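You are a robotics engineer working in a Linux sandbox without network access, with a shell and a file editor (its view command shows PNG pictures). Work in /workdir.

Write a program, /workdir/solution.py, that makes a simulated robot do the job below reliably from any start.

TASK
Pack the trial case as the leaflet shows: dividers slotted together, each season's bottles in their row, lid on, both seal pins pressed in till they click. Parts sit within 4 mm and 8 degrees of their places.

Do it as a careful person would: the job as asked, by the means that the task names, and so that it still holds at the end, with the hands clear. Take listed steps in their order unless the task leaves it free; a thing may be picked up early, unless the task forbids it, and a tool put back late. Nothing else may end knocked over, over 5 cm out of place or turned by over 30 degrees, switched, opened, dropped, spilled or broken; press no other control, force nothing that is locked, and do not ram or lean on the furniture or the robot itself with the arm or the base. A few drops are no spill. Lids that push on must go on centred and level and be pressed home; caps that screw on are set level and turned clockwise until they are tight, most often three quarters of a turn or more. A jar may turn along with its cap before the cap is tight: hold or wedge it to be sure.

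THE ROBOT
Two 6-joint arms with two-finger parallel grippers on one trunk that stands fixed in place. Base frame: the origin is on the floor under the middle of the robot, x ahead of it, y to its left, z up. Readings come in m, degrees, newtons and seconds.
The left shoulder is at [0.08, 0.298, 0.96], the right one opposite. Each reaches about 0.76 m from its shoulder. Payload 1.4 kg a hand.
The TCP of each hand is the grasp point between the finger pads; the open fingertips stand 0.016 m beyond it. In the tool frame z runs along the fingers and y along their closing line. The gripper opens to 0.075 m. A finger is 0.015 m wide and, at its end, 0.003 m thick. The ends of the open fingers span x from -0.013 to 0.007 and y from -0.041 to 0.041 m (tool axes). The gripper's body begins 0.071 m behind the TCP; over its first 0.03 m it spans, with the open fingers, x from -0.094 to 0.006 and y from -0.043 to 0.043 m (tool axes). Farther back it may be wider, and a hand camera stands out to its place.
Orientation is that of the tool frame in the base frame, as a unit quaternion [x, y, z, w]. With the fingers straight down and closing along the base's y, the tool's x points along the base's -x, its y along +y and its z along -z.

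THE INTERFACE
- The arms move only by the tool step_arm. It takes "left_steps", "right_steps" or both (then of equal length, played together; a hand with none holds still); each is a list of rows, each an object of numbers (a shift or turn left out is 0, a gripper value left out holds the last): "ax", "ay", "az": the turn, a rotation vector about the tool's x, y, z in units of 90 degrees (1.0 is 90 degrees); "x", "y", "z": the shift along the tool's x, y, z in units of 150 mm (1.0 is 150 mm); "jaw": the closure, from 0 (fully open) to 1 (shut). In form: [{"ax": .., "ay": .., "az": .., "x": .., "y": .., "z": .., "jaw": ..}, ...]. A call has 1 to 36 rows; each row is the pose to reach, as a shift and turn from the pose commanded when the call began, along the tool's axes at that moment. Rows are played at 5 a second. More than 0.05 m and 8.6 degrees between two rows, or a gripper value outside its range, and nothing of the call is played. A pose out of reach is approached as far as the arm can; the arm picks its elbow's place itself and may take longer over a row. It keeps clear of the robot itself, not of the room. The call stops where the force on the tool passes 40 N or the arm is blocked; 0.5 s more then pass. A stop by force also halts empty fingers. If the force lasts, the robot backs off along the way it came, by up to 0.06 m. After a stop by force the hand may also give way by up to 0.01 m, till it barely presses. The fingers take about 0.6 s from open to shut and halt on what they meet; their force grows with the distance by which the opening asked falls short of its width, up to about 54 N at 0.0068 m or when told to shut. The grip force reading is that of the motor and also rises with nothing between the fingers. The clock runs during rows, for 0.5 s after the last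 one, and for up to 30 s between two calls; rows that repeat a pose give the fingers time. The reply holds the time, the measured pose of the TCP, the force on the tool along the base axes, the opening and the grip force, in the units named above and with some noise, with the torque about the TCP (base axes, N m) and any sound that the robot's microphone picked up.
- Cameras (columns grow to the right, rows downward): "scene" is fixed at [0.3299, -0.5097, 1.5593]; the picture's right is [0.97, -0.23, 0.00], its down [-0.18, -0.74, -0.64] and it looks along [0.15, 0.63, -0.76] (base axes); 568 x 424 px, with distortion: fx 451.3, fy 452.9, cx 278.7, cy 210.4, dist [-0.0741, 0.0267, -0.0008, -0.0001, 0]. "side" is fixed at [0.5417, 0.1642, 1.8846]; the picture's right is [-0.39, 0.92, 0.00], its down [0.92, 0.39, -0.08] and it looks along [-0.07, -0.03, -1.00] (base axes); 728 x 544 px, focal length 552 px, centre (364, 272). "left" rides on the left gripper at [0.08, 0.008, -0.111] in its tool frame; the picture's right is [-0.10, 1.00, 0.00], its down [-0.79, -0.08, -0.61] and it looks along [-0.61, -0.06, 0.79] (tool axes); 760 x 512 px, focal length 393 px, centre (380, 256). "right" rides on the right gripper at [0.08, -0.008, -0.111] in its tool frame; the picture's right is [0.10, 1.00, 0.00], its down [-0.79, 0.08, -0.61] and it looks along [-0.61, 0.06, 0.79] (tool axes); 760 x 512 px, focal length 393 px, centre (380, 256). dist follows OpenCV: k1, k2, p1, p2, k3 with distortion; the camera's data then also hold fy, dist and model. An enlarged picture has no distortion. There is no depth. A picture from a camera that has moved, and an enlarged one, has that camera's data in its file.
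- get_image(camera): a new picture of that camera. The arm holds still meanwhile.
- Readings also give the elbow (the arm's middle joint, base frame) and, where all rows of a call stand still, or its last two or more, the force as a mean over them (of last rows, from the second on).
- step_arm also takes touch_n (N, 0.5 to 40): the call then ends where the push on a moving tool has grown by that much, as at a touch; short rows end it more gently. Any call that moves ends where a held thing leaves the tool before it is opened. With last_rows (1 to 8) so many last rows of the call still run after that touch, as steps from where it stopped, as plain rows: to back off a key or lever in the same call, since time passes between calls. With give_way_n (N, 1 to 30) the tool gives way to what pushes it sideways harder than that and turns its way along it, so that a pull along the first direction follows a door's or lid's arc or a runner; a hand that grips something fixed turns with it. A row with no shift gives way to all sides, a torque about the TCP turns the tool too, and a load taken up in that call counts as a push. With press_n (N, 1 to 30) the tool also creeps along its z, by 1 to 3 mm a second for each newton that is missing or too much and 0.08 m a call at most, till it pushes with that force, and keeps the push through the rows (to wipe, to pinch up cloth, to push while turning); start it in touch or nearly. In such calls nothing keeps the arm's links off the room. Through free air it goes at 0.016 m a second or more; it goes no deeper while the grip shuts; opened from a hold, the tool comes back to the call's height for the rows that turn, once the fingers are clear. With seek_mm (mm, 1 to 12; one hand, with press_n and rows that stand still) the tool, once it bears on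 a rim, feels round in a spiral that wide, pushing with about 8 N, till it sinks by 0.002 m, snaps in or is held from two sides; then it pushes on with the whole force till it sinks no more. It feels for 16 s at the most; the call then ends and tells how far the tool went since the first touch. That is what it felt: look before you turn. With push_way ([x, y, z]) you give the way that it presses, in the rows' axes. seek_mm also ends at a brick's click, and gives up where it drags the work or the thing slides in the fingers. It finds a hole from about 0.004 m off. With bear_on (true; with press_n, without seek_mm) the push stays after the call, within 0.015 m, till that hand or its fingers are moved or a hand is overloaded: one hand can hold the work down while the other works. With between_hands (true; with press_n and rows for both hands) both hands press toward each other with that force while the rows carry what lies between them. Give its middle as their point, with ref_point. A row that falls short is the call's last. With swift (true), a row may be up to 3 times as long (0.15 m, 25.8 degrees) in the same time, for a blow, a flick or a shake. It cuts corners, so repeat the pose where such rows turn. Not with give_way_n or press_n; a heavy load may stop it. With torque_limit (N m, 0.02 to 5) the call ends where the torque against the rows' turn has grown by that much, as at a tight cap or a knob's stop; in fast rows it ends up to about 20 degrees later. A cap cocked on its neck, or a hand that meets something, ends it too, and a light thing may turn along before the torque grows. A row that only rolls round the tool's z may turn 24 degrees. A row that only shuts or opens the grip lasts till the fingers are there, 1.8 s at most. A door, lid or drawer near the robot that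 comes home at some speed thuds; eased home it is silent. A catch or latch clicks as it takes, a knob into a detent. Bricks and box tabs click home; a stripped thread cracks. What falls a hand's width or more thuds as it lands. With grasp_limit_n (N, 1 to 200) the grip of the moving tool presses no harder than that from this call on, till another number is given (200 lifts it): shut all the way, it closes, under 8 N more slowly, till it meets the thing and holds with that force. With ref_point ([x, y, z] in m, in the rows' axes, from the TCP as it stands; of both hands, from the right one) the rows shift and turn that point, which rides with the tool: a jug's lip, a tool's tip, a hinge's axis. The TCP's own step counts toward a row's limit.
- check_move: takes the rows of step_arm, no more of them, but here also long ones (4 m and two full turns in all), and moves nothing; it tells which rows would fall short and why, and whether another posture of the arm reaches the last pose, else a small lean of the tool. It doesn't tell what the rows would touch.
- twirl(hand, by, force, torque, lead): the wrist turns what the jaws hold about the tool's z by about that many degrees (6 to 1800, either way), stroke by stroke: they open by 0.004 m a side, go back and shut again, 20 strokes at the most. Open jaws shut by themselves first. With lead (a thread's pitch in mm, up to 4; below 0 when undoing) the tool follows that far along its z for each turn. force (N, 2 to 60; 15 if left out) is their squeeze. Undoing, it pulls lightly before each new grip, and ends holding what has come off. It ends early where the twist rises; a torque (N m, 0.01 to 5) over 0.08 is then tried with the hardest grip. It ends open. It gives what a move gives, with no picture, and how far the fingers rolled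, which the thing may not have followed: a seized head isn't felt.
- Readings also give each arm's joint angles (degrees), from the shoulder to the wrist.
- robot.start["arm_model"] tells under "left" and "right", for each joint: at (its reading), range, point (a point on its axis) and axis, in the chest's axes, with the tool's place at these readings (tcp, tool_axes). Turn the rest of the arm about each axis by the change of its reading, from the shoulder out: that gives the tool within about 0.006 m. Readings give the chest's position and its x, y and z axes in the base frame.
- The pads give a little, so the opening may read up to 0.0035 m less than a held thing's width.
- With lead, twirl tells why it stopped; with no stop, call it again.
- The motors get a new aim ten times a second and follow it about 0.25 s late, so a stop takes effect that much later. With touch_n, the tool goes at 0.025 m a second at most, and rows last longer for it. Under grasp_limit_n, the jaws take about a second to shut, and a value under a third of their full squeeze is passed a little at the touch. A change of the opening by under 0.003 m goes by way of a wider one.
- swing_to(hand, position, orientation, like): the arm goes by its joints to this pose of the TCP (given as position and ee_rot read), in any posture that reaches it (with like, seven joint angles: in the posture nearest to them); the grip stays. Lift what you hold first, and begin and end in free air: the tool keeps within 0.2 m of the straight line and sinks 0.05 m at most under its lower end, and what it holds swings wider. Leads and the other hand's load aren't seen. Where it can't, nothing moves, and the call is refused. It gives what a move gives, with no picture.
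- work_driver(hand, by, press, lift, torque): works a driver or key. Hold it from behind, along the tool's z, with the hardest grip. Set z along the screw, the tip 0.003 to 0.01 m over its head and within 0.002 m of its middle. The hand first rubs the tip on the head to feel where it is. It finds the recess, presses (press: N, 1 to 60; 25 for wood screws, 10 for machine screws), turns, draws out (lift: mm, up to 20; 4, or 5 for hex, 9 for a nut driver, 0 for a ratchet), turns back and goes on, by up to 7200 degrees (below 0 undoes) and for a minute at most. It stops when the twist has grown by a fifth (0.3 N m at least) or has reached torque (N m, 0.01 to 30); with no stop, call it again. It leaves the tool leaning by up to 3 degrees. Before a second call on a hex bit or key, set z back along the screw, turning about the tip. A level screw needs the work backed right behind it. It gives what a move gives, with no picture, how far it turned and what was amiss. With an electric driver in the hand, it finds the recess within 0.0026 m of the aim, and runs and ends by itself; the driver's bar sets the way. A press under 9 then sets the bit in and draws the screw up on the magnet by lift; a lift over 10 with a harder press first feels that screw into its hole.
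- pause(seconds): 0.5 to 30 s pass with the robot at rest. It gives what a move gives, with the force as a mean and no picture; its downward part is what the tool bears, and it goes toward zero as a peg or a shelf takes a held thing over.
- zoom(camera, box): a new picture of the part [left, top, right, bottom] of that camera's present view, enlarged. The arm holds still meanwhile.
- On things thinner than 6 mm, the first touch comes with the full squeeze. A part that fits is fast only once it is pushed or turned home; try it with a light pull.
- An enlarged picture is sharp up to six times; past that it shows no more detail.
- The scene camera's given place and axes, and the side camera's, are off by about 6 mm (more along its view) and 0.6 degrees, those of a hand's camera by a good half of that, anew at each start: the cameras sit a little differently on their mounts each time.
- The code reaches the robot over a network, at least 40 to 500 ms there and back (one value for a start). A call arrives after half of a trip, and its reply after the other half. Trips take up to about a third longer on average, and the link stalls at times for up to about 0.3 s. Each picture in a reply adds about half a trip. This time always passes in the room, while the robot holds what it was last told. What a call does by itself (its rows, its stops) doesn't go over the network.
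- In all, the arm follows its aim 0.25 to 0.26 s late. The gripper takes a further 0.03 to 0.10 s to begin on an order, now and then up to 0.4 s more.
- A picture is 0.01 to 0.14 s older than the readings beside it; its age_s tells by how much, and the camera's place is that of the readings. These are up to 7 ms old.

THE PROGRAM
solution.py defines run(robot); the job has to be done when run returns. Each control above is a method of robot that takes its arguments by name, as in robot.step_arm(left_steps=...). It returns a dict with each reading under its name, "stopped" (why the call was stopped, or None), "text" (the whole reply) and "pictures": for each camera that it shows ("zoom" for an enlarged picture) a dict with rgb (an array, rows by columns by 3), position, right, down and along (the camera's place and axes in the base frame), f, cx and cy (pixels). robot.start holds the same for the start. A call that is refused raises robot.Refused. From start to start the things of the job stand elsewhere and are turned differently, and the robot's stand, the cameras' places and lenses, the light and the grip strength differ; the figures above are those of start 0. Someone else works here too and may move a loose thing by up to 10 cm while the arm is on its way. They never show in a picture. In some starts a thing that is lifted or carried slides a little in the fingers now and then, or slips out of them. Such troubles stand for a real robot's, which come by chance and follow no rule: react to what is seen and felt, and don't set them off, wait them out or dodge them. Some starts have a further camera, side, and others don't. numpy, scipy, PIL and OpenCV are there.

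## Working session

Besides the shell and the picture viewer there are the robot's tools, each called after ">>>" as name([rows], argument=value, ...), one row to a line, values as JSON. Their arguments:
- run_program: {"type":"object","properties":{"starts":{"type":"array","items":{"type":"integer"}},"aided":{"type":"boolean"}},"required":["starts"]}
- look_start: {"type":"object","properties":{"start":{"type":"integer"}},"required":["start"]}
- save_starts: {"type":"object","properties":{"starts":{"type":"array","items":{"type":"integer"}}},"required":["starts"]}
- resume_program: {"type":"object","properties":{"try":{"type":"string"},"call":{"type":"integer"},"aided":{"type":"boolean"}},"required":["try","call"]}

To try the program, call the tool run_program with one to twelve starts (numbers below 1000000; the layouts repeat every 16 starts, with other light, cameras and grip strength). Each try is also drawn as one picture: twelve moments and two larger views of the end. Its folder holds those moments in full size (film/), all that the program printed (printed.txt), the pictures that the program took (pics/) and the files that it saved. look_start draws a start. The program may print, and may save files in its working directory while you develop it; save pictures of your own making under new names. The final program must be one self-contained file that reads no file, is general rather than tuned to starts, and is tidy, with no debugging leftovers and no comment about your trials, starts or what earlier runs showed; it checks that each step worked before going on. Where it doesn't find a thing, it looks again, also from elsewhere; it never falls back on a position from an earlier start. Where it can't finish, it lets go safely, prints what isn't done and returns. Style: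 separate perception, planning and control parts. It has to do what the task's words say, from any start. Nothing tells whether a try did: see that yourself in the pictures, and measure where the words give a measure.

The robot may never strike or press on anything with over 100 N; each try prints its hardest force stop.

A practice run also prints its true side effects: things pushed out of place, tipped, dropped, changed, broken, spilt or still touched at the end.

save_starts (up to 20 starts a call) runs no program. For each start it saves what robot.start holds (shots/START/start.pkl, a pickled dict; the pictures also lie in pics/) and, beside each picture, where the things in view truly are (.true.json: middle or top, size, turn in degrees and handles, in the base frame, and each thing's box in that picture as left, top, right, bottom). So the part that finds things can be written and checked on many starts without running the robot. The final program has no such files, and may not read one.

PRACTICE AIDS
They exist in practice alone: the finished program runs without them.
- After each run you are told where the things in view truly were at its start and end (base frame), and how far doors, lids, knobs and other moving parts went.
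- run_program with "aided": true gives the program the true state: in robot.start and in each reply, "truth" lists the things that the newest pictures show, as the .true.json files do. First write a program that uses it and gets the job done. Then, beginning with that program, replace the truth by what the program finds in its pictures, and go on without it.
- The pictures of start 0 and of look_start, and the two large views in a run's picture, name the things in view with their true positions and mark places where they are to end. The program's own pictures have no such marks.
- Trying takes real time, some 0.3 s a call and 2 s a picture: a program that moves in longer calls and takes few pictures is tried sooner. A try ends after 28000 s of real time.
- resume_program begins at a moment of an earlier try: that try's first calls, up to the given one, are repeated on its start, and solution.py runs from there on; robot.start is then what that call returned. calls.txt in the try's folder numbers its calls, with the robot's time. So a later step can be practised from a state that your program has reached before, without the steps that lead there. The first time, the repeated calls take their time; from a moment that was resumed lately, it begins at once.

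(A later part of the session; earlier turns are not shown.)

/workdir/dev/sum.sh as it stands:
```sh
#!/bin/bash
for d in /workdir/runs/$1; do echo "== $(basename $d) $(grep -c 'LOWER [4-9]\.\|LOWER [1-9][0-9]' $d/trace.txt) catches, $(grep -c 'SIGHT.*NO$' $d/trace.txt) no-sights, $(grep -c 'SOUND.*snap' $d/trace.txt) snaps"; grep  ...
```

>>> run_program(starts=[81,84,85,86,87,89,91,92,93,94,88,83])

```text
start 81: the program ran to its end; ended at 1290 s after 589 calls; force stops 0; side effects: none; picture: runs/030_start81/film.png
truly, at the start (base frame, m): long divider middle [0.393, 0.54, 0.774], turned -90.0 degrees; long divider middle [0.429, 0.54, 0.774], turned -90.0 degrees; short divider middle [0.285, 0.54, 0.774], turned -90.0 degrees; short divider middle [0.321, 0.54, 0.774], turned -90.0 degrees; short divider middle [0.357, 0.54, 0.774], turned -90.0 degrees; spring feed bottle middle [0.575, -0.063, 0.789], turned 94.0 degrees; spring feed bottle middle [0.373, -0.059, 0.789], turned -84.0 degrees; spring feed bottle middle [0.442, -0.272, 0.789], turned 157.0 degrees; summer feed bottle middle [0.549, -0.127, 0.789], turned -77.0 degrees; summer feed bottle middle [0.551, 0.05, 0.789], turned 57.0 degrees; summer feed bottle middle [0.27, -0.232, 0.789], turned 90.0 degrees; autumn feed bottle middle [0.237, -0.001, 0.789], turned 98.0 degrees; autumn feed bottle middle [0.464, -0.12, 0.789], turned 80.0 degrees; autumn feed bottle middle [0.264, 0.132, 0.789], turned -160.0 degrees; winter feed bottle middle [0.498, -0.053, 0.789], turned 166.0 degrees; winter feed bottle middle [0.403, 0.057, 0.789], turned 149.0 degrees
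truly, at the end (base frame, m): long divider middle [0.454, 0.25, 0.772], turned 90.0 degrees; long divider middle [0.408, 0.25, 0.772], turned 90.0 degrees; short divider middle [0.431, 0.204, 0.772], turned -180.0 degrees; short divider middle [0.431, 0.25, 0.772], turned 180.0 degrees; short divider middle [0.431, 0.296, 0.772], turned -180.0 degrees; spring feed bottle middle [0.433, 0.318, 0.793], turned 136.0 degrees; spring feed bottle middle [0.478, 0.318, 0.793], turned -41.0 degrees; spring feed bottle middle [0.387, 0.318, 0.793], turned -175.0 degrees; summer feed bottle middle [0.386, 0.275, 0.793], turned -34.0 degrees; summer feed bottle middle [0.478, 0.273, 0.793], turned 145.0 degrees; summer feed bottle middle [0.432, 0.273, 0.793], turned -153.0 degrees; autumn feed bottle middle [0.431, 0.227, 0.793], turned 66.0 degrees; autumn feed bottle middle [0.387, 0.227, 0.793], turned 168.0 degrees; autumn feed bottle middle [0.478, 0.226, 0.793], turned -178.0 degrees; winter feed bottle middle [0.387, 0.183, 0.793], turned 179.0 degrees; winter feed bottle middle [0.433, 0.181, 0.793], turned 132.0 degrees
The case is packed and sealed.
mishaps 0

start 84: the program ran to its end; ended at 1118 s after 607 calls; force stops 0; side effects: none; picture: runs/030_start84/film.png
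truly, at the start (base frame, m): long divider middle [0.393, 0.44, 0.774], turned -90.0 degrees; long divider middle [0.429, 0.44, 0.774], turned -90.0 degrees; short divider middle [0.285, 0.44, 0.774], turned -90.0 degrees; short divider middle [0.321, 0.44, 0.774], turned -90.0 degrees; short divider middle [0.357, 0.44, 0.774], turned -90.0 degrees; spring feed bottle middle [0.501, -0.064, 0.789], turned -108.0 degrees; spring feed bottle middle [0.282, -0.165, 0.789], turned 119.0 degrees; spring feed bottle middle [0.453, -0.186, 0.789], turned -89.0 degrees; summer feed bottle middle [0.574, -0.051, 0.789], turned -27.0 degrees; summer feed bottle middle [0.269, -0.356, 0.789], turned -157.0 degrees; summer feed bottle middle [0.386, -0.136, 0.789], turned -166.0 degrees; autumn feed bottle middle [0.373, -0.216, 0.789], turned -167.0 degrees; autumn feed bottle middle [0.455, -0.28, 0.789], turned 156.0 degrees; autumn feed bottle middle [0.288, -0.06, 0.789], turned 118.0 degrees; winter feed bottle middle [0.549, 0.062, 0.789], turned 34.0 degrees; winter feed bottle middle [0.628, -0.199, 0.789], turned 102.0 degrees
truly, at the end (base frame, m): long divider middle [0.454, 0.15, 0.772], turned 90.0 degrees; long divider middle [0.408, 0.15, 0.772], turned 90.0 degrees; short divider middle [0.43, 0.104, 0.772], turned 180.0 degrees; short divider middle [0.43, 0.15, 0.772], turned 180.0 degrees; short divider middle [0.431, 0.196, 0.772], turned 180.0 degrees; spring feed bottle middle [0.432, 0.219, 0.793], turned -78.0 degrees; spring feed bottle middle [0.477, 0.218, 0.793], turned 164.0 degrees; spring feed bottle middle [0.385, 0.22, 0.793], turned -60.0 degrees; summer feed bottle middle [0.432, 0.175, 0.793], turned -12.0 degrees; summer feed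 bottle middle [0.385, 0.175, 0.793], turned -35.0 degrees; summer feed bottle middle [0.476, 0.172, 0.793], turned 164.0 degrees; autumn feed bottle middle [0.386, 0.128, 0.793], turned -137.0 degrees; autumn feed bottle middle [0.431, 0.128, 0.793], turned -159.0 degrees; autumn feed bottle middle [0.475, 0.127, 0.793], turned 117.0 degrees; winter feed bottle middle [0.43, 0.081, 0.793], turned 3.0 degrees; winter feed bottle middle [0.386, 0.083, 0.793], turned 132.0 degrees
The case is packed and sealed.
mishaps 0

start 85: the program did not end by itself; ended at 98 s after 52 calls; force stops 0; side effects: none; picture: runs/030_start85/film.png
truly, at the start (base frame, m): long divider middle [0.493, 0.44, 0.774], turned -90.0 degrees; long divider middle [0.529, 0.44, 0.774], turned -90.0 degrees; short divider middle [0.385, 0.44, 0.774], turned -90.0 degrees; short divider middle [0.421, 0.44, 0.774], turned -90.0 degrees; short divider middle [0.457, 0.44, 0.774], turned -90.0 degrees; spring feed bottle middle [0.639, -0.039, 0.789], turned 86.0 degrees; spring feed bottle middle [0.395, -0.044, 0.789], turned 79.0 degrees; spring feed bottle middle [0.396, 0.029, 0.789], turned -174.0 degrees; summer feed bottle middle [0.521, -0.023, 0.789], turned 87.0 degrees; summer feed bottle middle [0.384, 0.307, 0.789], turned -132.0 degrees; summer feed bottle middle [0.55, -0.099, 0.789], turned -25.0 degrees; autumn feed bottle middle [0.403, -0.285, 0.789], turned -25.0 degrees; autumn feed bottle middle [0.445, -0.124, 0.789], turned -53.0 degrees; autumn feed bottle middle [0.558, -0.192, 0.789], turned -122.0 degrees; winter feed bottle middle [0.701, 0.112, 0.789], turned 56.0 degrees; winter feed bottle middle [0.454, -0.363, 0.789], turned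 6.0 degrees
truly, at the end (base frame, m): long divider middle [0.493, 0.44, 0.774], turned -90.0 degrees; long divider middle [0.529, 0.44, 0.774], turned -90.0 degrees; short divider middle [0.385, 0.44, 0.774], turned -90.0 degrees; short divider middle [0.421, 0.44, 0.774], turned -90.0 degrees; short divider middle [0.457, 0.44, 0.774], turned -90.0 degrees; spring feed bottle middle [0.639, -0.039, 0.789], turned 86.0 degrees; spring feed bottle middle [0.395, -0.044, 0.789], turned 79.0 degrees; spring feed bottle middle [0.396, 0.029, 0.789], turned -174.0 degrees; summer feed bottle middle [0.521, -0.023, 0.789], turned 87.0 degrees; summer feed bottle middle [0.384, 0.307, 0.789], turned -132.0 degrees; summer feed bottle middle [0.55, -0.099, 0.789], turned -25.0 degrees; autumn feed bottle middle [0.403, -0.285, 0.789], turned -25.0 degrees; autumn feed bottle middle [0.445, -0.124, 0.789], turned -53.0 degrees; autumn feed bottle middle [0.558, -0.192, 0.789], turned -122.0 degrees; winter feed bottle middle [0.701, 0.112, 0.789], turned 56.0 degrees; winter feed bottle middle [0.454, -0.363, 0.789], turned 6.0 degrees

start 86: the program ran to its end; ended at 1385 s after 655 calls; force stops 0; side effects: none; picture: runs/030_start86/film.png
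truly, at the start (base frame, m): long divider middle [0.493, 0.39, 0.774], turned -90.0 degrees; long divider middle [0.529, 0.39, 0.774], turned -90.0 degrees; short divider middle [0.385, 0.39, 0.774], turned -90.0 degrees; short divider middle [0.421, 0.39, 0.774], turned -90.0 degrees; short divider middle [0.457, 0.39, 0.774], turned -90.0 degrees; spring feed bottle middle [0.678, -0.373, 0.789], turned -10.0 degrees; spring feed bottle middle [0.437, -0.169, 0.789], turned -113.0 degrees; spring feed bottle middle [0.409, 0.27, 0.789], turned 164.0 degrees; summer feed bottle middle [0.488, -0.255, 0.789], turned 6.0 degrees; summer feed bottle middle [0.667, -0.161, 0.789], turned -23.0 degrees; summer feed bottle middle [0.416, -0.247, 0.789], turned 43.0 degrees; autumn feed bottle middle [0.594, -0.081, 0.789], turned -78.0 degrees; autumn feed bottle middle [0.426, -0.316, 0.789], turned -95.0 degrees; autumn feed bottle middle [0.366, -0.025, 0.789], turned -83.0 degrees; winter feed bottle middle [0.55, -0.177, 0.789], turned 51.0 degrees; winter feed bottle middle [0.358, -0.133, 0.789], turned -70.0 degrees
truly, at the end (base frame, m): long divider middle [0.554, 0.1, 0.772], turned 90.0 degrees; long divider middle [0.508, 0.1, 0.772], turned 90.0 degrees; short divider middle [0.531, 0.054, 0.772], turned -180.0 degrees; short divider middle [0.531, 0.1, 0.772], turned -180.0 degrees; short divider middle [0.531, 0.146, 0.772], turned -180.0 degrees; spring feed bottle middle [0.485, 0.17, 0.793], turned 35.0 degrees; spring feed bottle middle [0.533, 0.169, 0.793], turned -69.0 degrees; spring feed bottle middle [0.578, 0.168, 0.793], turned 149.0 degrees; summer feed bottle middle [0.578, 0.125, 0.793], turned 51.0 degrees; summer feed bottle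 middle [0.485, 0.124, 0.793], turned 6.0 degrees; summer feed bottle middle [0.532, 0.125, 0.793], turned 73.0 degrees; autumn feed bottle middle [0.487, 0.078, 0.793], turned -62.0 degrees; autumn feed bottle middle [0.533, 0.079, 0.793], turned -50.0 degrees; autumn feed bottle middle [0.577, 0.076, 0.793], turned -38.0 degrees; winter feed bottle middle [0.577, 0.032, 0.793], turned 81.0 degrees; winter feed bottle middle [0.487, 0.032, 0.793], turned -55.0 degrees
The case is packed and sealed.
mishaps 0

start 87: the program ran to its end; ended at 1217 s after 611 calls; force stops 0; side effects: none; picture: runs/030_start87/film.png
truly, at the start (base frame, m): long divider middle [0.393, 0.54, 0.774], turned -90.0 degrees; long divider middle [0.429, 0.54, 0.774], turned -90.0 degrees; short divider middle [0.285, 0.54, 0.774], turned -90.0 degrees; short divider middle [0.321, 0.54, 0.774], turned -90.0 degrees; short divider middle [0.357, 0.54, 0.774], turned -90.0 degrees; spring feed bottle middle [0.267, 0.14, 0.789], turned -21.0 degrees; spring feed bottle middle [0.572, 0.058, 0.789], turned 44.0 degrees; spring feed bottle middle [0.56, -0.027, 0.789], turned -130.0 degrees; summer feed bottle middle [0.326, -0.156, 0.789], turned 72.0 degrees; summer feed bottle middle [0.3, 0.028, 0.789], turned -1.0 degrees; summer feed bottle middle [0.389, 0.033, 0.789], turned 93.0 degrees; autumn feed bottle middle [0.267, -0.066, 0.789], turned 127.0 degrees; autumn feed bottle middle [0.4, -0.16, 0.789], turned 101.0 degrees; autumn feed bottle middle [0.557, -0.151, 0.789], turned 161.0 degrees; winter feed bottle middle [0.568, 0.204, 0.789], turned 76.0 degrees; winter feed bottle middle [0.488, 0.064, 0.789], turned -106.0 degrees
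truly, at the end (base frame, m): long divider middle [0.453, 0.25, 0.772], turned 90.0 degrees; long divider middle [0.407, 0.25, 0.772], turned 90.0 degrees; short divider middle [0.43, 0.204, 0.772], turned 180.0 degrees; short divider middle [0.43, 0.25, 0.772], turned 180.0 degrees; short divider middle [0.43, 0.296, 0.772], turned 180.0 degrees; spring feed bottle middle [0.475, 0.319, 0.793], turned 39.0 degrees; spring feed bottle middle [0.431, 0.319, 0.793], turned 75.0 degrees; spring feed bottle middle [0.386, 0.319, 0.793], turned -100.0 degrees; summer feed bottle middle [0.385, 0.273, 0.793], turned 177.0 degrees; summer feed bottle middle [0.476, 0.274, 0.793], turned -16.0 degrees; summer feed bottle middle [0.43, 0.273, 0.793], turned 168.0 degrees; autumn feed bottle middle [0.477, 0.226, 0.793], turned 127.0 degrees; autumn feed bottle middle [0.431, 0.227, 0.793], turned -154.0 degrees; autumn feed bottle middle [0.386, 0.227, 0.793], turned -169.0 degrees; winter feed bottle middle [0.43, 0.181, 0.793], turned 136.0 degrees; winter feed bottle middle [0.477, 0.181, 0.793], turned -135.0 degrees
The case is packed and sealed.
mishaps 0

start 89: the program ran to its end; ended at 1399 s after 698 calls; force stops 0; side effects: none; picture: runs/030_start89/film.png
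truly, at the start (base frame, m): long divider middle [0.493, 0.44, 0.774], turned -90.0 degrees; long divider middle [0.529, 0.44, 0.774], turned -90.0 degrees; short divider middle [0.385, 0.44, 0.774], turned -90.0 degrees; short divider middle [0.421, 0.44, 0.774], turned -90.0 degrees; short divider middle [0.457, 0.44, 0.774], turned -90.0 degrees; spring feed bottle middle [0.673, 0.156, 0.789], turned 92.0 degrees; spring feed bottle middle [0.41, -0.047, 0.789], turned -94.0 degrees; spring feed bottle middle [0.385, 0.032, 0.789], turned -97.0 degrees; summer feed bottle middle [0.617, -0.332, 0.789], turned 168.0 degrees; summer feed bottle middle [0.575, -0.098, 0.789], turned -162.0 degrees; summer feed bottle middle [0.371, -0.119, 0.789], turned 177.0 degrees; autumn feed bottle middle [0.491, -0.037, 0.789], turned -131.0 degrees; autumn feed bottle middle [0.554, -0.168, 0.789], turned -96.0 degrees; autumn feed bottle middle [0.701, -0.16, 0.789], turned 84.0 degrees; winter feed bottle middle [0.493, -0.268, 0.789], turned 29.0 degrees; winter feed bottle middle [0.376, -0.345, 0.789], turned -124.0 degrees
truly, at the end (base frame, m): long divider middle [0.554, 0.15, 0.772], turned 90.0 degrees; long divider middle [0.508, 0.15, 0.772], turned 90.0 degrees; short divider middle [0.531, 0.104, 0.772], turned 180.0 degrees; short divider middle [0.531, 0.15, 0.772], turned -180.0 degrees; short divider middle [0.531, 0.196, 0.772], turned 180.0 degrees; spring feed bottle middle [0.532, 0.217, 0.793], turned 92.0 degrees; spring feed bottle middle [0.486, 0.218, 0.793], turned -64.0 degrees; spring feed bottle middle [0.578, 0.217, 0.793], turned -64.0 degrees; summer feed bottle middle [0.532, 0.174, 0.793], turned -148.0 degrees; summer feed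 bottle middle [0.486, 0.175, 0.793], turned -117.0 degrees; summer feed bottle middle [0.578, 0.172, 0.793], turned -123.0 degrees; autumn feed bottle middle [0.577, 0.125, 0.793], turned -87.0 degrees; autumn feed bottle middle [0.532, 0.129, 0.793], turned -65.0 degrees; autumn feed bottle middle [0.486, 0.129, 0.793], turned 114.0 degrees; winter feed bottle middle [0.576, 0.082, 0.793], turned 73.0 degrees; winter feed bottle middle [0.487, 0.083, 0.793], turned -79.0 degrees
The case is packed and sealed.
mishaps 0

start 91: the program ran to its end; ended at 1359 s after 710 calls; force stops 0; side effects: none; picture: runs/030_start91/film.png
truly, at the start (base frame, m): long divider middle [0.493, 0.44, 0.774], turned -90.0 degrees; long divider middle [0.529, 0.44, 0.774], turned -90.0 degrees; short divider middle [0.385, 0.44, 0.774], turned -90.0 degrees; short divider middle [0.421, 0.44, 0.774], turned -90.0 degrees; short divider middle [0.457, 0.44, 0.774], turned -90.0 degrees; spring feed bottle middle [0.605, -0.363, 0.789], turned 12.0 degrees; spring feed bottle middle [0.493, -0.377, 0.789], turned 64.0 degrees; spring feed bottle middle [0.503, -0.042, 0.789], turned 36.0 degrees; summer feed bottle middle [0.722, -0.194, 0.789], turned -174.0 degrees; summer feed bottle middle [0.575, -0.186, 0.789], turned -76.0 degrees; summer feed bottle middle [0.43, -0.092, 0.789], turned 156.0 degrees; autumn feed bottle middle [0.402, -0.004, 0.789], turned -34.0 degrees; autumn feed bottle middle [0.443, -0.268, 0.789], turned 69.0 degrees; autumn feed bottle middle [0.697, 0.067, 0.789], turned 170.0 degrees; winter feed bottle middle [0.379, -0.177, 0.789], turned 119.0 degrees; winter feed bottle middle [0.503, -0.154, 0.789], turned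 -103.0 degrees
truly, at the end (base frame, m): long divider middle [0.554, 0.15, 0.772], turned 90.0 degrees; long divider middle [0.508, 0.15, 0.772], turned 90.0 degrees; short divider middle [0.531, 0.104, 0.772], turned -180.0 degrees; short divider middle [0.531, 0.15, 0.772], turned -180.0 degrees; short divider middle [0.531, 0.196, 0.772], turned 180.0 degrees; spring feed bottle middle [0.486, 0.217, 0.793], turned 56.0 degrees; spring feed bottle middle [0.532, 0.217, 0.793], turned 155.0 degrees; spring feed bottle middle [0.578, 0.217, 0.793], turned 81.0 degrees; summer feed bottle middle [0.487, 0.174, 0.793], turned -143.0 degrees; summer feed bottle middle [0.531, 0.174, 0.793], turned 0.0 degrees; summer feed bottle middle [0.577, 0.172, 0.793], turned -155.0 degrees; autumn feed bottle middle [0.578, 0.127, 0.793], turned 11.0 degrees; autumn feed bottle middle [0.485, 0.128, 0.793], turned 115.0 degrees; autumn feed bottle middle [0.532, 0.126, 0.793], turned -159.0 degrees; winter feed bottle middle [0.577, 0.079, 0.793], turned 179.0 degrees; winter feed bottle middle [0.532, 0.083, 0.793], turned -73.0 degrees
The case is packed and sealed.
mishaps 2

start 92: the program ran to its end; ended at 1567 s after 618 calls; force stops 0; side effects: none; picture: runs/030_start92/film.png
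truly, at the start (base frame, m): long divider middle [0.443, 0.44, 0.774], turned -90.0 degrees; long divider middle [0.479, 0.44, 0.774], turned -90.0 degrees; short divider middle [0.335, 0.44, 0.774], turned -90.0 degrees; short divider middle [0.371, 0.44, 0.774], turned -90.0 degrees; short divider middle [0.407, 0.44, 0.774], turned -90.0 degrees; spring feed bottle middle [0.619, 0.132, 0.789], turned -31.0 degrees; spring feed bottle middle [0.582, -0.038, 0.789], turned 146.0 degrees; spring feed bottle middle [0.353, -0.026, 0.789], turned 47.0 degrees; summer feed bottle middle [0.462, -0.033, 0.789], turned -16.0 degrees; summer feed bottle middle [0.325, -0.117, 0.789], turned -100.0 degrees; summer feed bottle middle [0.366, -0.209, 0.789], turned -78.0 degrees; autumn feed bottle middle [0.277, -0.293, 0.789], turned -27.0 degrees; autumn feed bottle middle [0.515, -0.283, 0.789], turned 123.0 degrees; autumn feed bottle middle [0.283, 0.039, 0.789], turned 79.0 degrees; winter feed bottle middle [0.397, -0.116, 0.789], turned -16.0 degrees; winter feed bottle middle [0.428, -0.341, 0.789], turned -97.0 degrees
truly, at the end (base frame, m): long divider middle [0.503, 0.15, 0.772], turned 90.0 degrees; long divider middle [0.457, 0.15, 0.772], turned 90.0 degrees; short divider middle [0.48, 0.104, 0.772], turned 180.0 degrees; short divider middle [0.48, 0.15, 0.772], turned 180.0 degrees; short divider middle [0.48, 0.196, 0.772], turned 180.0 degrees; spring feed bottle middle [0.482, 0.219, 0.793], turned -46.0 degrees; spring feed bottle middle [0.436, 0.218, 0.793], turned 146.0 degrees; spring feed bottle middle [0.527, 0.218, 0.793], turned 92.0 degrees; summer feed bottle middle [0.48, 0.174, 0.793], turned 74.0 degrees; summer feed bottle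 middle [0.528, 0.171, 0.793], turned -115.0 degrees; summer feed bottle middle [0.436, 0.175, 0.793], turned -93.0 degrees; autumn feed bottle middle [0.436, 0.127, 0.793], turned -57.0 degrees; autumn feed bottle middle [0.482, 0.129, 0.793], turned 169.0 degrees; autumn feed bottle middle [0.527, 0.126, 0.793], turned 78.0 degrees; winter feed bottle middle [0.527, 0.081, 0.793], turned -31.0 degrees; winter feed bottle middle [0.481, 0.082, 0.793], turned -37.0 degrees
Stopped: the pin is out of reach.
Not packed: orange pin.
mishaps 11

start 93: the program ran to its end; ended at 1007 s after 589 calls; force stops 0; side effects: none; picture: runs/030_start93/film.png
truly, at the start (base frame, m): long divider middle [0.493, 0.34, 0.774], turned -90.0 degrees; long divider middle [0.529, 0.34, 0.774], turned -90.0 degrees; short divider middle [0.385, 0.34, 0.774], turned -90.0 degrees; short divider middle [0.421, 0.34, 0.774], turned -90.0 degrees; short divider middle [0.457, 0.34, 0.774], turned -90.0 degrees; spring feed bottle middle [0.617, -0.131, 0.789], turned 126.0 degrees; spring feed bottle middle [0.449, -0.26, 0.789], turned -10.0 degrees; spring feed bottle middle [0.423, -0.127, 0.789], turned -101.0 degrees; summer feed bottle middle [0.53, -0.221, 0.789], turned -77.0 degrees; summer feed bottle middle [0.372, -0.044, 0.789], turned 99.0 degrees; summer feed bottle middle [0.351, -0.16, 0.789], turned -120.0 degrees; autumn feed bottle middle [0.615, -0.401, 0.789], turned 39.0 degrees; autumn feed bottle middle [0.467, -0.431, 0.789], turned -6.0 degrees; autumn feed bottle middle [0.649, -0.26, 0.789], turned -71.0 degrees; winter feed bottle middle [0.371, -0.484, 0.789], turned 130.0 degrees; winter feed bottle middle [0.529, -0.142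, 0.789], turned -55.0 degrees
truly, at the end (base frame, m): long divider middle [0.554, 0.05, 0.772], turned 90.0 degrees; long divider middle [0.508, 0.05, 0.772], turned 90.0 degrees; short divider middle [0.531, 0.05, 0.772], turned -180.0 degrees; short divider middle [0.531, 0.004, 0.772], turned 180.0 degrees; short divider middle [0.532, 0.096, 0.772], turned 180.0 degrees; spring feed bottle middle [0.532, 0.121, 0.793], turned 139.0 degrees; spring feed bottle middle [0.487, 0.12, 0.793], turned 19.0 degrees; spring feed bottle middle [0.578, 0.118, 0.793], turned -73.0 degrees; summer feed bottle middle [0.487, 0.074, 0.793], turned -34.0 degrees; summer feed bottle middle [0.578, 0.071, 0.793], turned 142.0 degrees; summer feed bottle middle [0.533, 0.072, 0.793], turned -122.0 degrees; autumn feed bottle middle [0.533, 0.028, 0.793], turned 98.0 degrees; autumn feed bottle middle [0.578, 0.027, 0.793], turned 53.0 degrees; autumn feed bottle middle [0.487, 0.028, 0.793], turned -27.0 degrees; winter feed bottle middle [0.533, -0.019, 0.793], turned -157.0 degrees; winter feed bottle middle [0.579, -0.018, 0.793], turned -27.0 degrees
The case is packed and sealed.
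mishaps 0

start 94: the program ran to its end; ended at 1426 s after 653 calls; force stops 0; side effects: none; picture: runs/030_start94/film.png
truly, at the start (base frame, m): long divider middle [0.493, 0.49, 0.774], turned -90.0 degrees; long divider middle [0.529, 0.49, 0.774], turned -90.0 degrees; short divider middle [0.385, 0.49, 0.774], turned -90.0 degrees; short divider middle [0.421, 0.49, 0.774], turned -90.0 degrees; short divider middle [0.457, 0.49, 0.774], turned -90.0 degrees; spring feed bottle middle [0.477, -0.357, 0.789], turned 108.0 degrees; spring feed bottle middle [0.489, -0.002, 0.789], turned -140.0 degrees; spring feed bottle middle [0.378, 0.381, 0.789], turned 65.0 degrees; summer feed bottle middle [0.499, -0.165, 0.789], turned 168.0 degrees; summer feed bottle middle [0.402, -0.23, 0.789], turned -157.0 degrees; summer feed bottle middle [0.662, -0.154, 0.789], turned 78.0 degrees; autumn feed bottle middle [0.485, -0.077, 0.789], turned 43.0 degrees; autumn feed bottle middle [0.576, -0.276, 0.789], turned -108.0 degrees; autumn feed bottle middle [0.374, 0.049, 0.789], turned 131.0 degrees; winter feed bottle middle [0.637, 0.006, 0.789], turned -53.0 degrees; winter feed bottle middle [0.371, -0.061, 0.789], turned -99.0 degrees
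truly, at the end (base frame, m): long divider middle [0.554, 0.2, 0.772], turned 90.0 degrees; long divider middle [0.508, 0.2, 0.772], turned 90.0 degrees; short divider middle [0.531, 0.155, 0.772], turned -180.0 degrees; short divider middle [0.531, 0.201, 0.772], turned -180.0 degrees; short divider middle [0.531, 0.246, 0.772], turned 180.0 degrees; spring feed bottle middle [0.487, 0.269, 0.793], turned -177.0 degrees; spring feed bottle middle [0.533, 0.269, 0.793], turned -125.0 degrees; spring feed bottle middle [0.578, 0.269, 0.793], turned 50.0 degrees; summer feed bottle middle [0.533, 0.223, 0.793], turned -103.0 degrees; summer feed bottle middle [0.578, 0.224, 0.793], turned -67.0 degrees; summer feed bottle middle [0.485, 0.225, 0.793], turned 108.0 degrees; autumn feed bottle middle [0.532, 0.178, 0.793], turned 133.0 degrees; autumn feed bottle middle [0.486, 0.179, 0.793], turned -64.0 degrees; autumn feed bottle middle [0.577, 0.176, 0.793], turned 175.0 degrees; winter feed bottle middle [0.486, 0.133, 0.793], turned -38.0 degrees; winter feed bottle middle [0.578, 0.131, 0.793], turned -54.0 degrees
The case is packed and sealed.
mishaps 0

start 88: the program ran to its end; ended at 1072 s after 589 calls; force stops 0; side effects: none; picture: runs/030_start88/film.png
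truly, at the start (base frame, m): long divider middle [0.443, 0.49, 0.774], turned -90.0 degrees; long divider middle [0.479, 0.49, 0.774], turned -90.0 degrees; short divider middle [0.335, 0.49, 0.774], turned -90.0 degrees; short divider middle [0.371, 0.49, 0.774], turned -90.0 degrees; short divider middle [0.407, 0.49, 0.774], turned -90.0 degrees; spring feed bottle middle [0.381, 0.004, 0.789], turned 144.0 degrees; spring feed bottle middle [0.503, -0.003, 0.789], turned -106.0 degrees; spring feed bottle middle [0.637, 0.127, 0.789], turned 164.0 degrees; summer feed bottle middle [0.644, 0.021, 0.789], turned -84.0 degrees; summer feed bottle middle [0.288, 0.164, 0.789], turned 54.0 degrees; summer feed bottle middle [0.33, -0.257, 0.789], turned -73.0 degrees; autumn feed bottle middle [0.473, -0.238, 0.789], turned 78.0 degrees; autumn feed bottle middle [0.392, -0.178, 0.789], turned -82.0 degrees; autumn feed bottle middle [0.661, -0.148, 0.789], turned -12.0 degrees; winter feed bottle middle [0.338, 0.095, 0.789], turned -17.0 degrees; winter feed bottle middle [0.548, -0.11, 0.789], turned 103.0 degrees
truly, at the end (base frame, m): long divider middle [0.504, 0.199, 0.772], turned 90.0 degrees; long divider middle [0.458, 0.199, 0.772], turned 90.0 degrees; short divider middle [0.481, 0.154, 0.772], turned 180.0 degrees; short divider middle [0.481, 0.2, 0.772], turned 180.0 degrees; short divider middle [0.481, 0.245, 0.772], turned 180.0 degrees; spring feed bottle middle [0.528, 0.267, 0.793], turned -171.0 degrees; spring feed bottle middle [0.483, 0.268, 0.793], turned -61.0 degrees; spring feed bottle middle [0.437, 0.268, 0.793], turned -167.0 degrees; summer feed bottle middle [0.437, 0.224, 0.793], turned -39.0 degrees; summer feed bottle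 middle [0.527, 0.221, 0.793], turned -6.0 degrees; summer feed bottle middle [0.483, 0.223, 0.793], turned 31.0 degrees; autumn feed bottle middle [0.481, 0.177, 0.793], turned 108.0 degrees; autumn feed bottle middle [0.528, 0.176, 0.793], turned 23.0 degrees; autumn feed bottle middle [0.437, 0.178, 0.793], turned 33.0 degrees; winter feed bottle middle [0.528, 0.129, 0.793], turned -46.0 degrees; winter feed bottle middle [0.436, 0.132, 0.793], turned 118.0 degrees
The case is packed and sealed.
mishaps 0

start 83: the program ran to its end; ended at 1785 s after 656 calls; force stops 0; side effects: none; picture: runs/030_start83/film.png
truly, at the start (base frame, m): long divider middle [0.443, 0.44, 0.774], turned -90.0 degrees; long divider middle [0.479, 0.44, 0.774], turned -90.0 degrees; short divider middle [0.335, 0.44, 0.774], turned -90.0 degrees; short divider middle [0.371, 0.44, 0.774], turned -90.0 degrees; short divider middle [0.407, 0.44, 0.774], turned -90.0 degrees; spring feed bottle middle [0.6, -0.199, 0.789], turned 170.0 degrees; spring feed bottle middle [0.393, -0.183, 0.789], turned -64.0 degrees; spring feed bottle middle [0.49, -0.177, 0.789], turned 179.0 degrees; summer feed bottle middle [0.281, -0.255, 0.789], turned -155.0 degrees; summer feed bottle middle [0.356, -0.27, 0.789], turned 87.0 degrees; summer feed bottle middle [0.378, -0.053, 0.789], turned -120.0 degrees; autumn feed bottle middle [0.291, 0.109, 0.789], turned 160.0 degrees; autumn feed bottle middle [0.468, -0.065, 0.789], turned -53.0 degrees; autumn feed bottle middle [0.618, 0.158, 0.789], turned -170.0 degrees; winter feed bottle middle [0.301, 0.026, 0.789], turned 89.0 degrees; winter feed bottle middle [0.603, -0.003, 0.789], turned -150.0 degrees
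truly, at the end (base frame, m): long divider middle [0.504, 0.15, 0.772], turned 90.0 degrees; long divider middle [0.458, 0.15, 0.772], turned 90.0 degrees; short divider middle [0.481, 0.104, 0.772], turned -180.0 degrees; short divider middle [0.481, 0.15, 0.772], turned -180.0 degrees; short divider middle [0.481, 0.196, 0.772], turned 180.0 degrees; spring feed bottle middle [0.436, 0.22, 0.793], turned -145.0 degrees; spring feed bottle middle [0.527, 0.218, 0.793], turned -19.0 degrees; spring feed bottle middle [0.482, 0.218, 0.793], turned -166.0 degrees; summer feed bottle middle [0.483, 0.173, 0.793], turned -35.0 degrees; summer feed bottle middle [0.436, 0.175, 0.793], turned 101.0 degrees; summer feed bottle middle [0.528, 0.172, 0.793], turned -134.0 degrees; autumn feed bottle middle [0.527, 0.126, 0.793], turned 146.0 degrees; autumn feed bottle middle [0.482, 0.126, 0.793], turned -68.0 degrees; autumn feed bottle middle [0.433, 0.126, 0.793], turned -110.0 degrees; winter feed bottle middle [0.528, 0.079, 0.793], turned 89.0 degrees; winter feed bottle middle [0.437, 0.083, 0.793], turned -135.0 degrees
Stopped: the pin is out of reach.
Not packed: orange pin.
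mishaps 11
```

```bash
cd /workdir; dev/sum.sh '030_*'
```

```text
== 030_start81 1 catches, 0 no-sights, 2 snaps
== 030_start83 2 catches, 1 no-sights, 1 snaps
[527] MISHAP the pin isn't where it was
[582] MISHAP the pin is out of reach
[590] MISHAP the pin is out of reach
[598] MISHAP the pin is out of reach
[606] MISHAP the pin is out of reach
[614] MISHAP the pin is out of reach
[622] MISHAP the pin is out of reach
[630] MISHAP the pin is out of reach
[638] MISHAP the pin is out of reach
[646] MISHAP the pin is out of reach
[654] MISHAP the pin is out of reach
== 030_start84 0 catches, 0 no-sights, 2 snaps
== 030_start85  catches,  no-sights,  snaps
== 030_start86 0 catches, 0 no-sights, 2 snaps
== 030_start87 0 catches, 0 no-sights, 2 snaps
== 030_start88 0 catches, 0 no-sights, 2 snaps
== 030_start89 1 catches, 0 no-sights, 2 snaps
== 030_start91 1 catches, 1 no-sights, 2 snaps
[303] MISHAP the bottle left the fingers
[560] MISHAP the pin isn't where it was
== 030_start92 0 catches, 0 no-sights, 1 snaps
[504] MISHAP the pin isn't between the fingers
[563] MISHAP the pin is out of reach
[568] MISHAP the pin is out of reach
[574] MISHAP the pin is out of reach
[580] MISHAP the pin is out of reach
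[586] MISHAP the pin is out of reach
[592] MISHAP the pin is out of reach
[598] MISHAP the pin is out of reach
[604] MISHAP the pin is out of reach
[610] MISHAP the pin is out of reach
[616] MISHAP the pin is out of reach
== 030_start93 0 catches, 0 no-sights, 2 snaps
== 030_start94 1 catches, 0 no-sights, 2 snaps
[485] SLIDE h-55 t58 [176. 257.7 42.5]
[487] SLID [-72.4 -19.4 0. ] [111.3 238.3 42.5]
[515] SLIDE h-55 t58 [112.3 239. 42.2]
[517] SLID [-72.4 -19.4 0. ] [ 45.9 220.4 42.5]grep: /workdir/runs/030_start85/trace.txt: No such file or directory
grep: /workdir/runs/030_start85/trace.txt: No such file or directory
grep: /workdir/runs/030_start85/trace.txt: No such file or directory
grep: /workdir/runs/030_start85/trace.txt: No such file or directory
```

```bash
cd /workdir; ls -la runs/030_start85; cat runs/030_start85/printed.txt; tail -4 runs/030_start85/calls.txt | cut -c1-200; free -m; cat /sys/fs/cgroup/memory.max /sys/fs/cgroup/memory.peak /sys/fs/cgroup/memory.events 2>/dev/null; df -h /workdir | tail -1; grep -n "cam scene" runs/030_start8[46]/trace.txt | cut -c1-80; ls -la --time-style=full-iso runs/ | grep 030_ | awk '{print $7,$9}'
```

```text
total 1492
drwxr-xr-x  4 agent agent    4096 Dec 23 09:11 .
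drwxr-xr-x 88 agent agent    4096 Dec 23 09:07 ..
-rw-r--r--  1 agent agent    1000 Jan  1  1970 calls.txt
drwxr-xr-x  2 agent agent    4096 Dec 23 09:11 film
-rw-r--r--  1 agent agent 1399488 Jan  1  1970 film.png
drwxr-xr-x  2 agent agent    4096 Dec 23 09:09 pics
-rw-r--r--  1 agent agent       0 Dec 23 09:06 printed.txt
-rw-r--r--  1 agent agent  104933 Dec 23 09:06 solution.py
49 93.9 s step_arm
50 94.0 s get_image
51 98.3 s step_arm
52 98.3 s get_image
               total        used        free      shared  buff/cache   available
Mem:            3984         347        3523          13         350        3637
Swap:              0           0           0
/dev/vda        252G  6.5G   75G   8% /
runs/030_start84/trace.txt:28:[52 112s] cam scene [ 9.8 -5.7  8.4  0.1  0.2  0.1
runs/030_start86/trace.txt:28:[52 112s] cam scene [ 4.7  6.4 -7.2  0.   0.1  0.1
09:41:49.943942506 030_start81
10:03:35.443883878 030_start83
09:36:50.807955940 030_start84
09:11:59.644022907 030_start85
09:45:20.243933062 030_start86
09:40:05.795947183 030_start87
09:35:46.639958822 030_start88
09:48:07.047925571 030_start89
09:44:41.015934824 030_start91
09:57:52.291899288 030_start92
09:34:42.503961702 030_start93
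09:44:56.787934115 030_start94
```

```bash
cd /workdir && for s in 92 83; do grep -E "PICK (pin|lid)|SIGHT.*pin|locate pin|colour|MISHAP|fingers 0.0 [0-9]\.|outline leaflet|survey leaflet" runs/030_start$s/trace.txt | sed -E 's/ +/ /g; s/ [0-9]+s\]/]/' | awk -F'[][]' '$2<60 || ($2>=480&&$2<=585)' | sed -E 's/(green|yellow|red|blue)\[[^]]*\] ?//g' | cut -c1-140; echo; done
```

```text
[3] outline leaflet [684.1 1.7 740. ] [ 0. 0. -6.7] [-0. -0.2 0. 0. 0. -0. ] sup 0.70 n 180
[52] fit 0 survey leaflet [ 4.4 9.6 0. 0. 0. -0.2] sup 0.70 n 420 at [ 220.3 -144.7 0. 0. 0. -6.4]
[52] colour orange[155 -70 0] orange[ 152 -112 0]
[496] PICK pin orange left 4.18 [154.9 -70.3 0. ] h-75 t50 -> [ 0. 122.5 47.5] h-31 t50 
[499] fit 91 locate pin [ 1.6 1.4 -3.4 -0.1 0.2 -0. ] sup 0.94 n 93 at [156.5 -68.9 -3.4 -0.1 0.2 0.7]
[499] SIGHT grasp pin [156.5 -68.9 -3.1 -0.1 0.2 0.7]
[503] fingers 0.0 0.0 41.8
[504] MISHAP the pin isn't between the fingers
[510] colour orange[155 -70 8]
[510] PICK pin orange left 4.83 [ 152.2 -112.5 0. ] h-75 t50 -> [ 0. 122.5 47.5] h-31 t50 
[514] fit 95 locate pin [ 2. 1.5 -2.8 -0.1 0.2 -0. ] sup 0.92 n 60 at [ 154.1 -110.9 -2.8 -0.1 0.2 0.6]
[514] SIGHT grasp pin [ 154.2 -111. -2.6 -0. 0.1 0.6]
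[526] fit 96 locate pin [-0.1 -0.1 -0.8 0.1 0.2 -0.2] sup 0.89 n 61 at [ -1.4 121.5 116.5 -0.2 -0. -120.4]
[526] fit 97 locate pin [-1. 0.1 1. 0.1 -0.3 -0.1] sup 0.90 n 45 at [ 0. 120.8 116.6 -0.1 -0.4 -120.4]
[526] SIGHT measure_hold pin [ -0.4 121. 116.5 -0. -0.4 -120.4]
[540] fit 98 locate pin [ 0.1 1. 2.1 0.1 4.2 -0.2] sup 0.77 n 48 at [ 1.2 121.6 49.3 -1.7 3.4 -120.2]
[540] SIGHT measure_hold pin [ 1.1 121.4 49.3 -1.6 3.5 -120.2]
[547] fit 99 locate pin [-3.8 2.7 1.9 -1.2 -1.1 0. ] sup 0.94 n 78 at [ -2.2 123.6 51. -1.1 1.6 -120. ]
[547] SIGHT place pin [ -1.9 123.5 50.9 -1.2 1.8 -120. ]
[547] PICK pin orange left 1.43 [ -1.9 123.5 50.9] h89 t1 -> [ 0. 122.5 47.5] h74 t0 
[551] fit 100 locate pin [ 1.5 -1.9 2.5 0.1 -1.6 -0.7] sup 0.93 n 64 at [ 0.3 121.6 53.4 0.6 0.9 -120.7]
[551] SIGHT grasp pin [ 0.1 121.6 53.3 0. 1.2 -120.7]
[563] fit 101 locate pin [-0. -0. 0.8 -0.1 -0.5 -0. ] sup 0.91 n 49 at [ 0.5 120.9 48.3 0.8 0.1 -0.7]
[563] SIGHT seal pin [ 0.5 120.9 48.3 0.8 0.1 -0.7]
[563] PICK pin orange left inf [155.1 -69.9 8.4] h-72 t90 -> [ 0. -122.5 47.5] h89 t-180 
[563] MISHAP the pin is out of reach
[568] colour orange[155 -70 8]
[568] PICK pin orange left inf [154.9 -70.2 8.4] h-72 t90 -> [ 0. -122.5 47.5] h89 t-180 
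[568] MISHAP the pin is out of reach
[574] colour orange[155 -70 8]
[574] PICK pin orange left inf [155.1 -69.9 8.4] h-72 t90 -> [ 0. -122.5 47.5] h89 t-180 
[574] MISHAP the pin is out of reach
[580] colour orange[155 -70 8]
[580] PICK pin orange left inf [155.3 -69.7 8.4] h-72 t90 -> [ 0. -122.5 47.5] h89 t-180 
[580] MISHAP the pin is out of reach

[3] outline leaflet [669.6 6.2 740. ] [0. 0. 6.5] [0.2 0.2 0. 0. 0. 0. ] sup 0.65 n 170
[52] fit 0 survey leaflet [44.3 27.1 0. 0. 0. 2.4] sup 0.46 n 413 at [ 233.8 -121.8 0. 0. 0. 9. ]
[52] colour orange[-187 203 0] orange[154 126 0]
[498] PICK lid None left 2.08 [208.8 305.2 0. ] h15 t40 -> [ 0. -0. 53.8] h-90 t40 
[524] PICK pin orange left 1.02 [-187. 202.7 0. ] h45 t0 -> [ 0. 122.5 47.5] h75 t0 
[527] fit 91 locate pin [ 0.7 19.7 2.7 -0. 0. -0. ] sup 0.02 n 58 at [-186.2 222.4 2.7 -0. 0. 0.1]
[527] fit 92 locate pin [-49.8 5.5 -1.1 0. -0. 0. ] sup 0.06 n 59 at [-236.7 208.2 -1.1 0. -0. 0.1]
[527] SIGHT grasp pin NO
[527] MISHAP the pin isn't where it was
[534] colour orange[-194 135 31]
[534] PICK pin orange left 1.91 [154. 125.8 0. ] h-15 t30 -> [ 0. 122.5 47.5] h-75 t30 
[537] fit 96 locate pin [ 0.7 -0.7 -3.7 -0.3 -0.1 -0. ] sup 0.95 n 87 at [154.8 125. -3.7 -0.3 -0.1 0.1]
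[537] SIGHT grasp pin [154.7 125.1 -3.5 -0.2 -0.1 0.1]
[547] fit 97 locate pin [-1.6 0.5 0.2 -0. 0.8 0. ] sup 0.83 n 47 at [ 1.7 120.7 116.5 -0. 1.2 -164.9]
[547] fit 98 locate pin [-0.1 0.1 -0.7 0.2 -0.3 -0.1] sup 0.88 n 37 at [ 1.6 120.9 117.1 -0.2 0.7 -164.9]
[547] SIGHT measure_hold pin [ 1.6 120.9 116.8 -0.2 0.7 -164.9]
[560] fit 99 locate pin [-0.3 -0.3 0.1 0.1 -0.5 -0.1] sup 0.83 n 31 at [ 0.4 121.9 50.2 1.2 -0.7 -164.9]
[560] SIGHT measure_hold pin [ 0.4 121.9 50.2 1.2 -0.7 -164.9]
[567] fit 100 locate pin [-0. 1.7 1. 0.1 -0.1 0. ] sup 0.91 n 76 at [ 0.4 123.6 51.2 1.4 -0.6 -164.9]
[567] SIGHT place pin [ 0.4 123.5 51.1 1.4 -0.6 -164.9]
[567] PICK pin orange left 1.47 [ 0.4 123.5 51.1] h90 t-0 -> [ 0. 122.5 47.5] h75 t0 
[570] fit 101 locate pin [ 0.4 -2. 1.7 0.2 0. 0.1] sup 0.90 n 64 at [ 0.9 121.6 52.8 1.4 -0.2 -164.8]
[570] SIGHT grasp pin [ 0.9 121.6 52.8 1.4 -0.3 -164.8]
[582] fit 102 locate pin [ 0.2 -1.1 0.6 0.1 0.6 -0. ] sup 0.91 n 48 at [ 0.7 121. 47.9 -0.1 0.1 0.5]
[582] SIGHT seal pin [ 0.7 121.1 47.8 -0.1 0.1 0.5]
[582] PICK pin orange left inf [-194.2 134.7 31. ] h-90 t0 -> [ -0. -122.5 47.5] h90 t-180 
[582] MISHAP the pin is out of reach
```

```bash
cd /workdir && wc -l src/*.py && ls dev runs | head -100
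```

```text
  158 src/a_geometry.py
   95 src/b_shapes.py
  274 src/c_models.py
  187 src/d_edges.py
  202 src/e_finding.py
  158 src/f_kinematics.py
  304 src/g_planning.py
  219 src/h_control.py
  400 src/j_job.py
 1997 total
dev:
ba.py
base.py
build.sh
data
drift.py
e4.py
e5.py
e6.py
e7.py
e8.py
e9.py
ed.py
ev.py
fake.py
fr.py
hue.py
lint.py
lw.sh
mkdata.py
mv.py
old
pinb.py
plot.py
rec.py
replay.py
resume.py
rv.py
sl.py
sol.py
st.py
sum.sh
t1.py
t2.py
t3.py
t4.py
t5.py
t6.py
t7.py
tr.sh
util.py
zz.py

runs:
002_start14
003_start0
005_start0
005_start1
005_start2
006_start2
007_start2
008_start0
008_start1
008_start13
008_start9
009_start18
009_start19
009_start20
009_start22
009_start23
009_start24
009_start26
009_start27
009_start28
009_start30
009_start31
009_start5
010_start0
010_start12
010_start4
011_start4
012_start4
013_start0
013_start1
013_start2
013_start4
013_start6
013_start8
014_start10
014_start14
014_start15
014_start3
014_start5
014_start9
015_start5
015_start8
016_start5
017_start14
018_start14
019_start14
020_start14
021_start14
022_start11
022_start37
022_start44
022_start45
022_start47
022_start7
023_start44
024_start48
```

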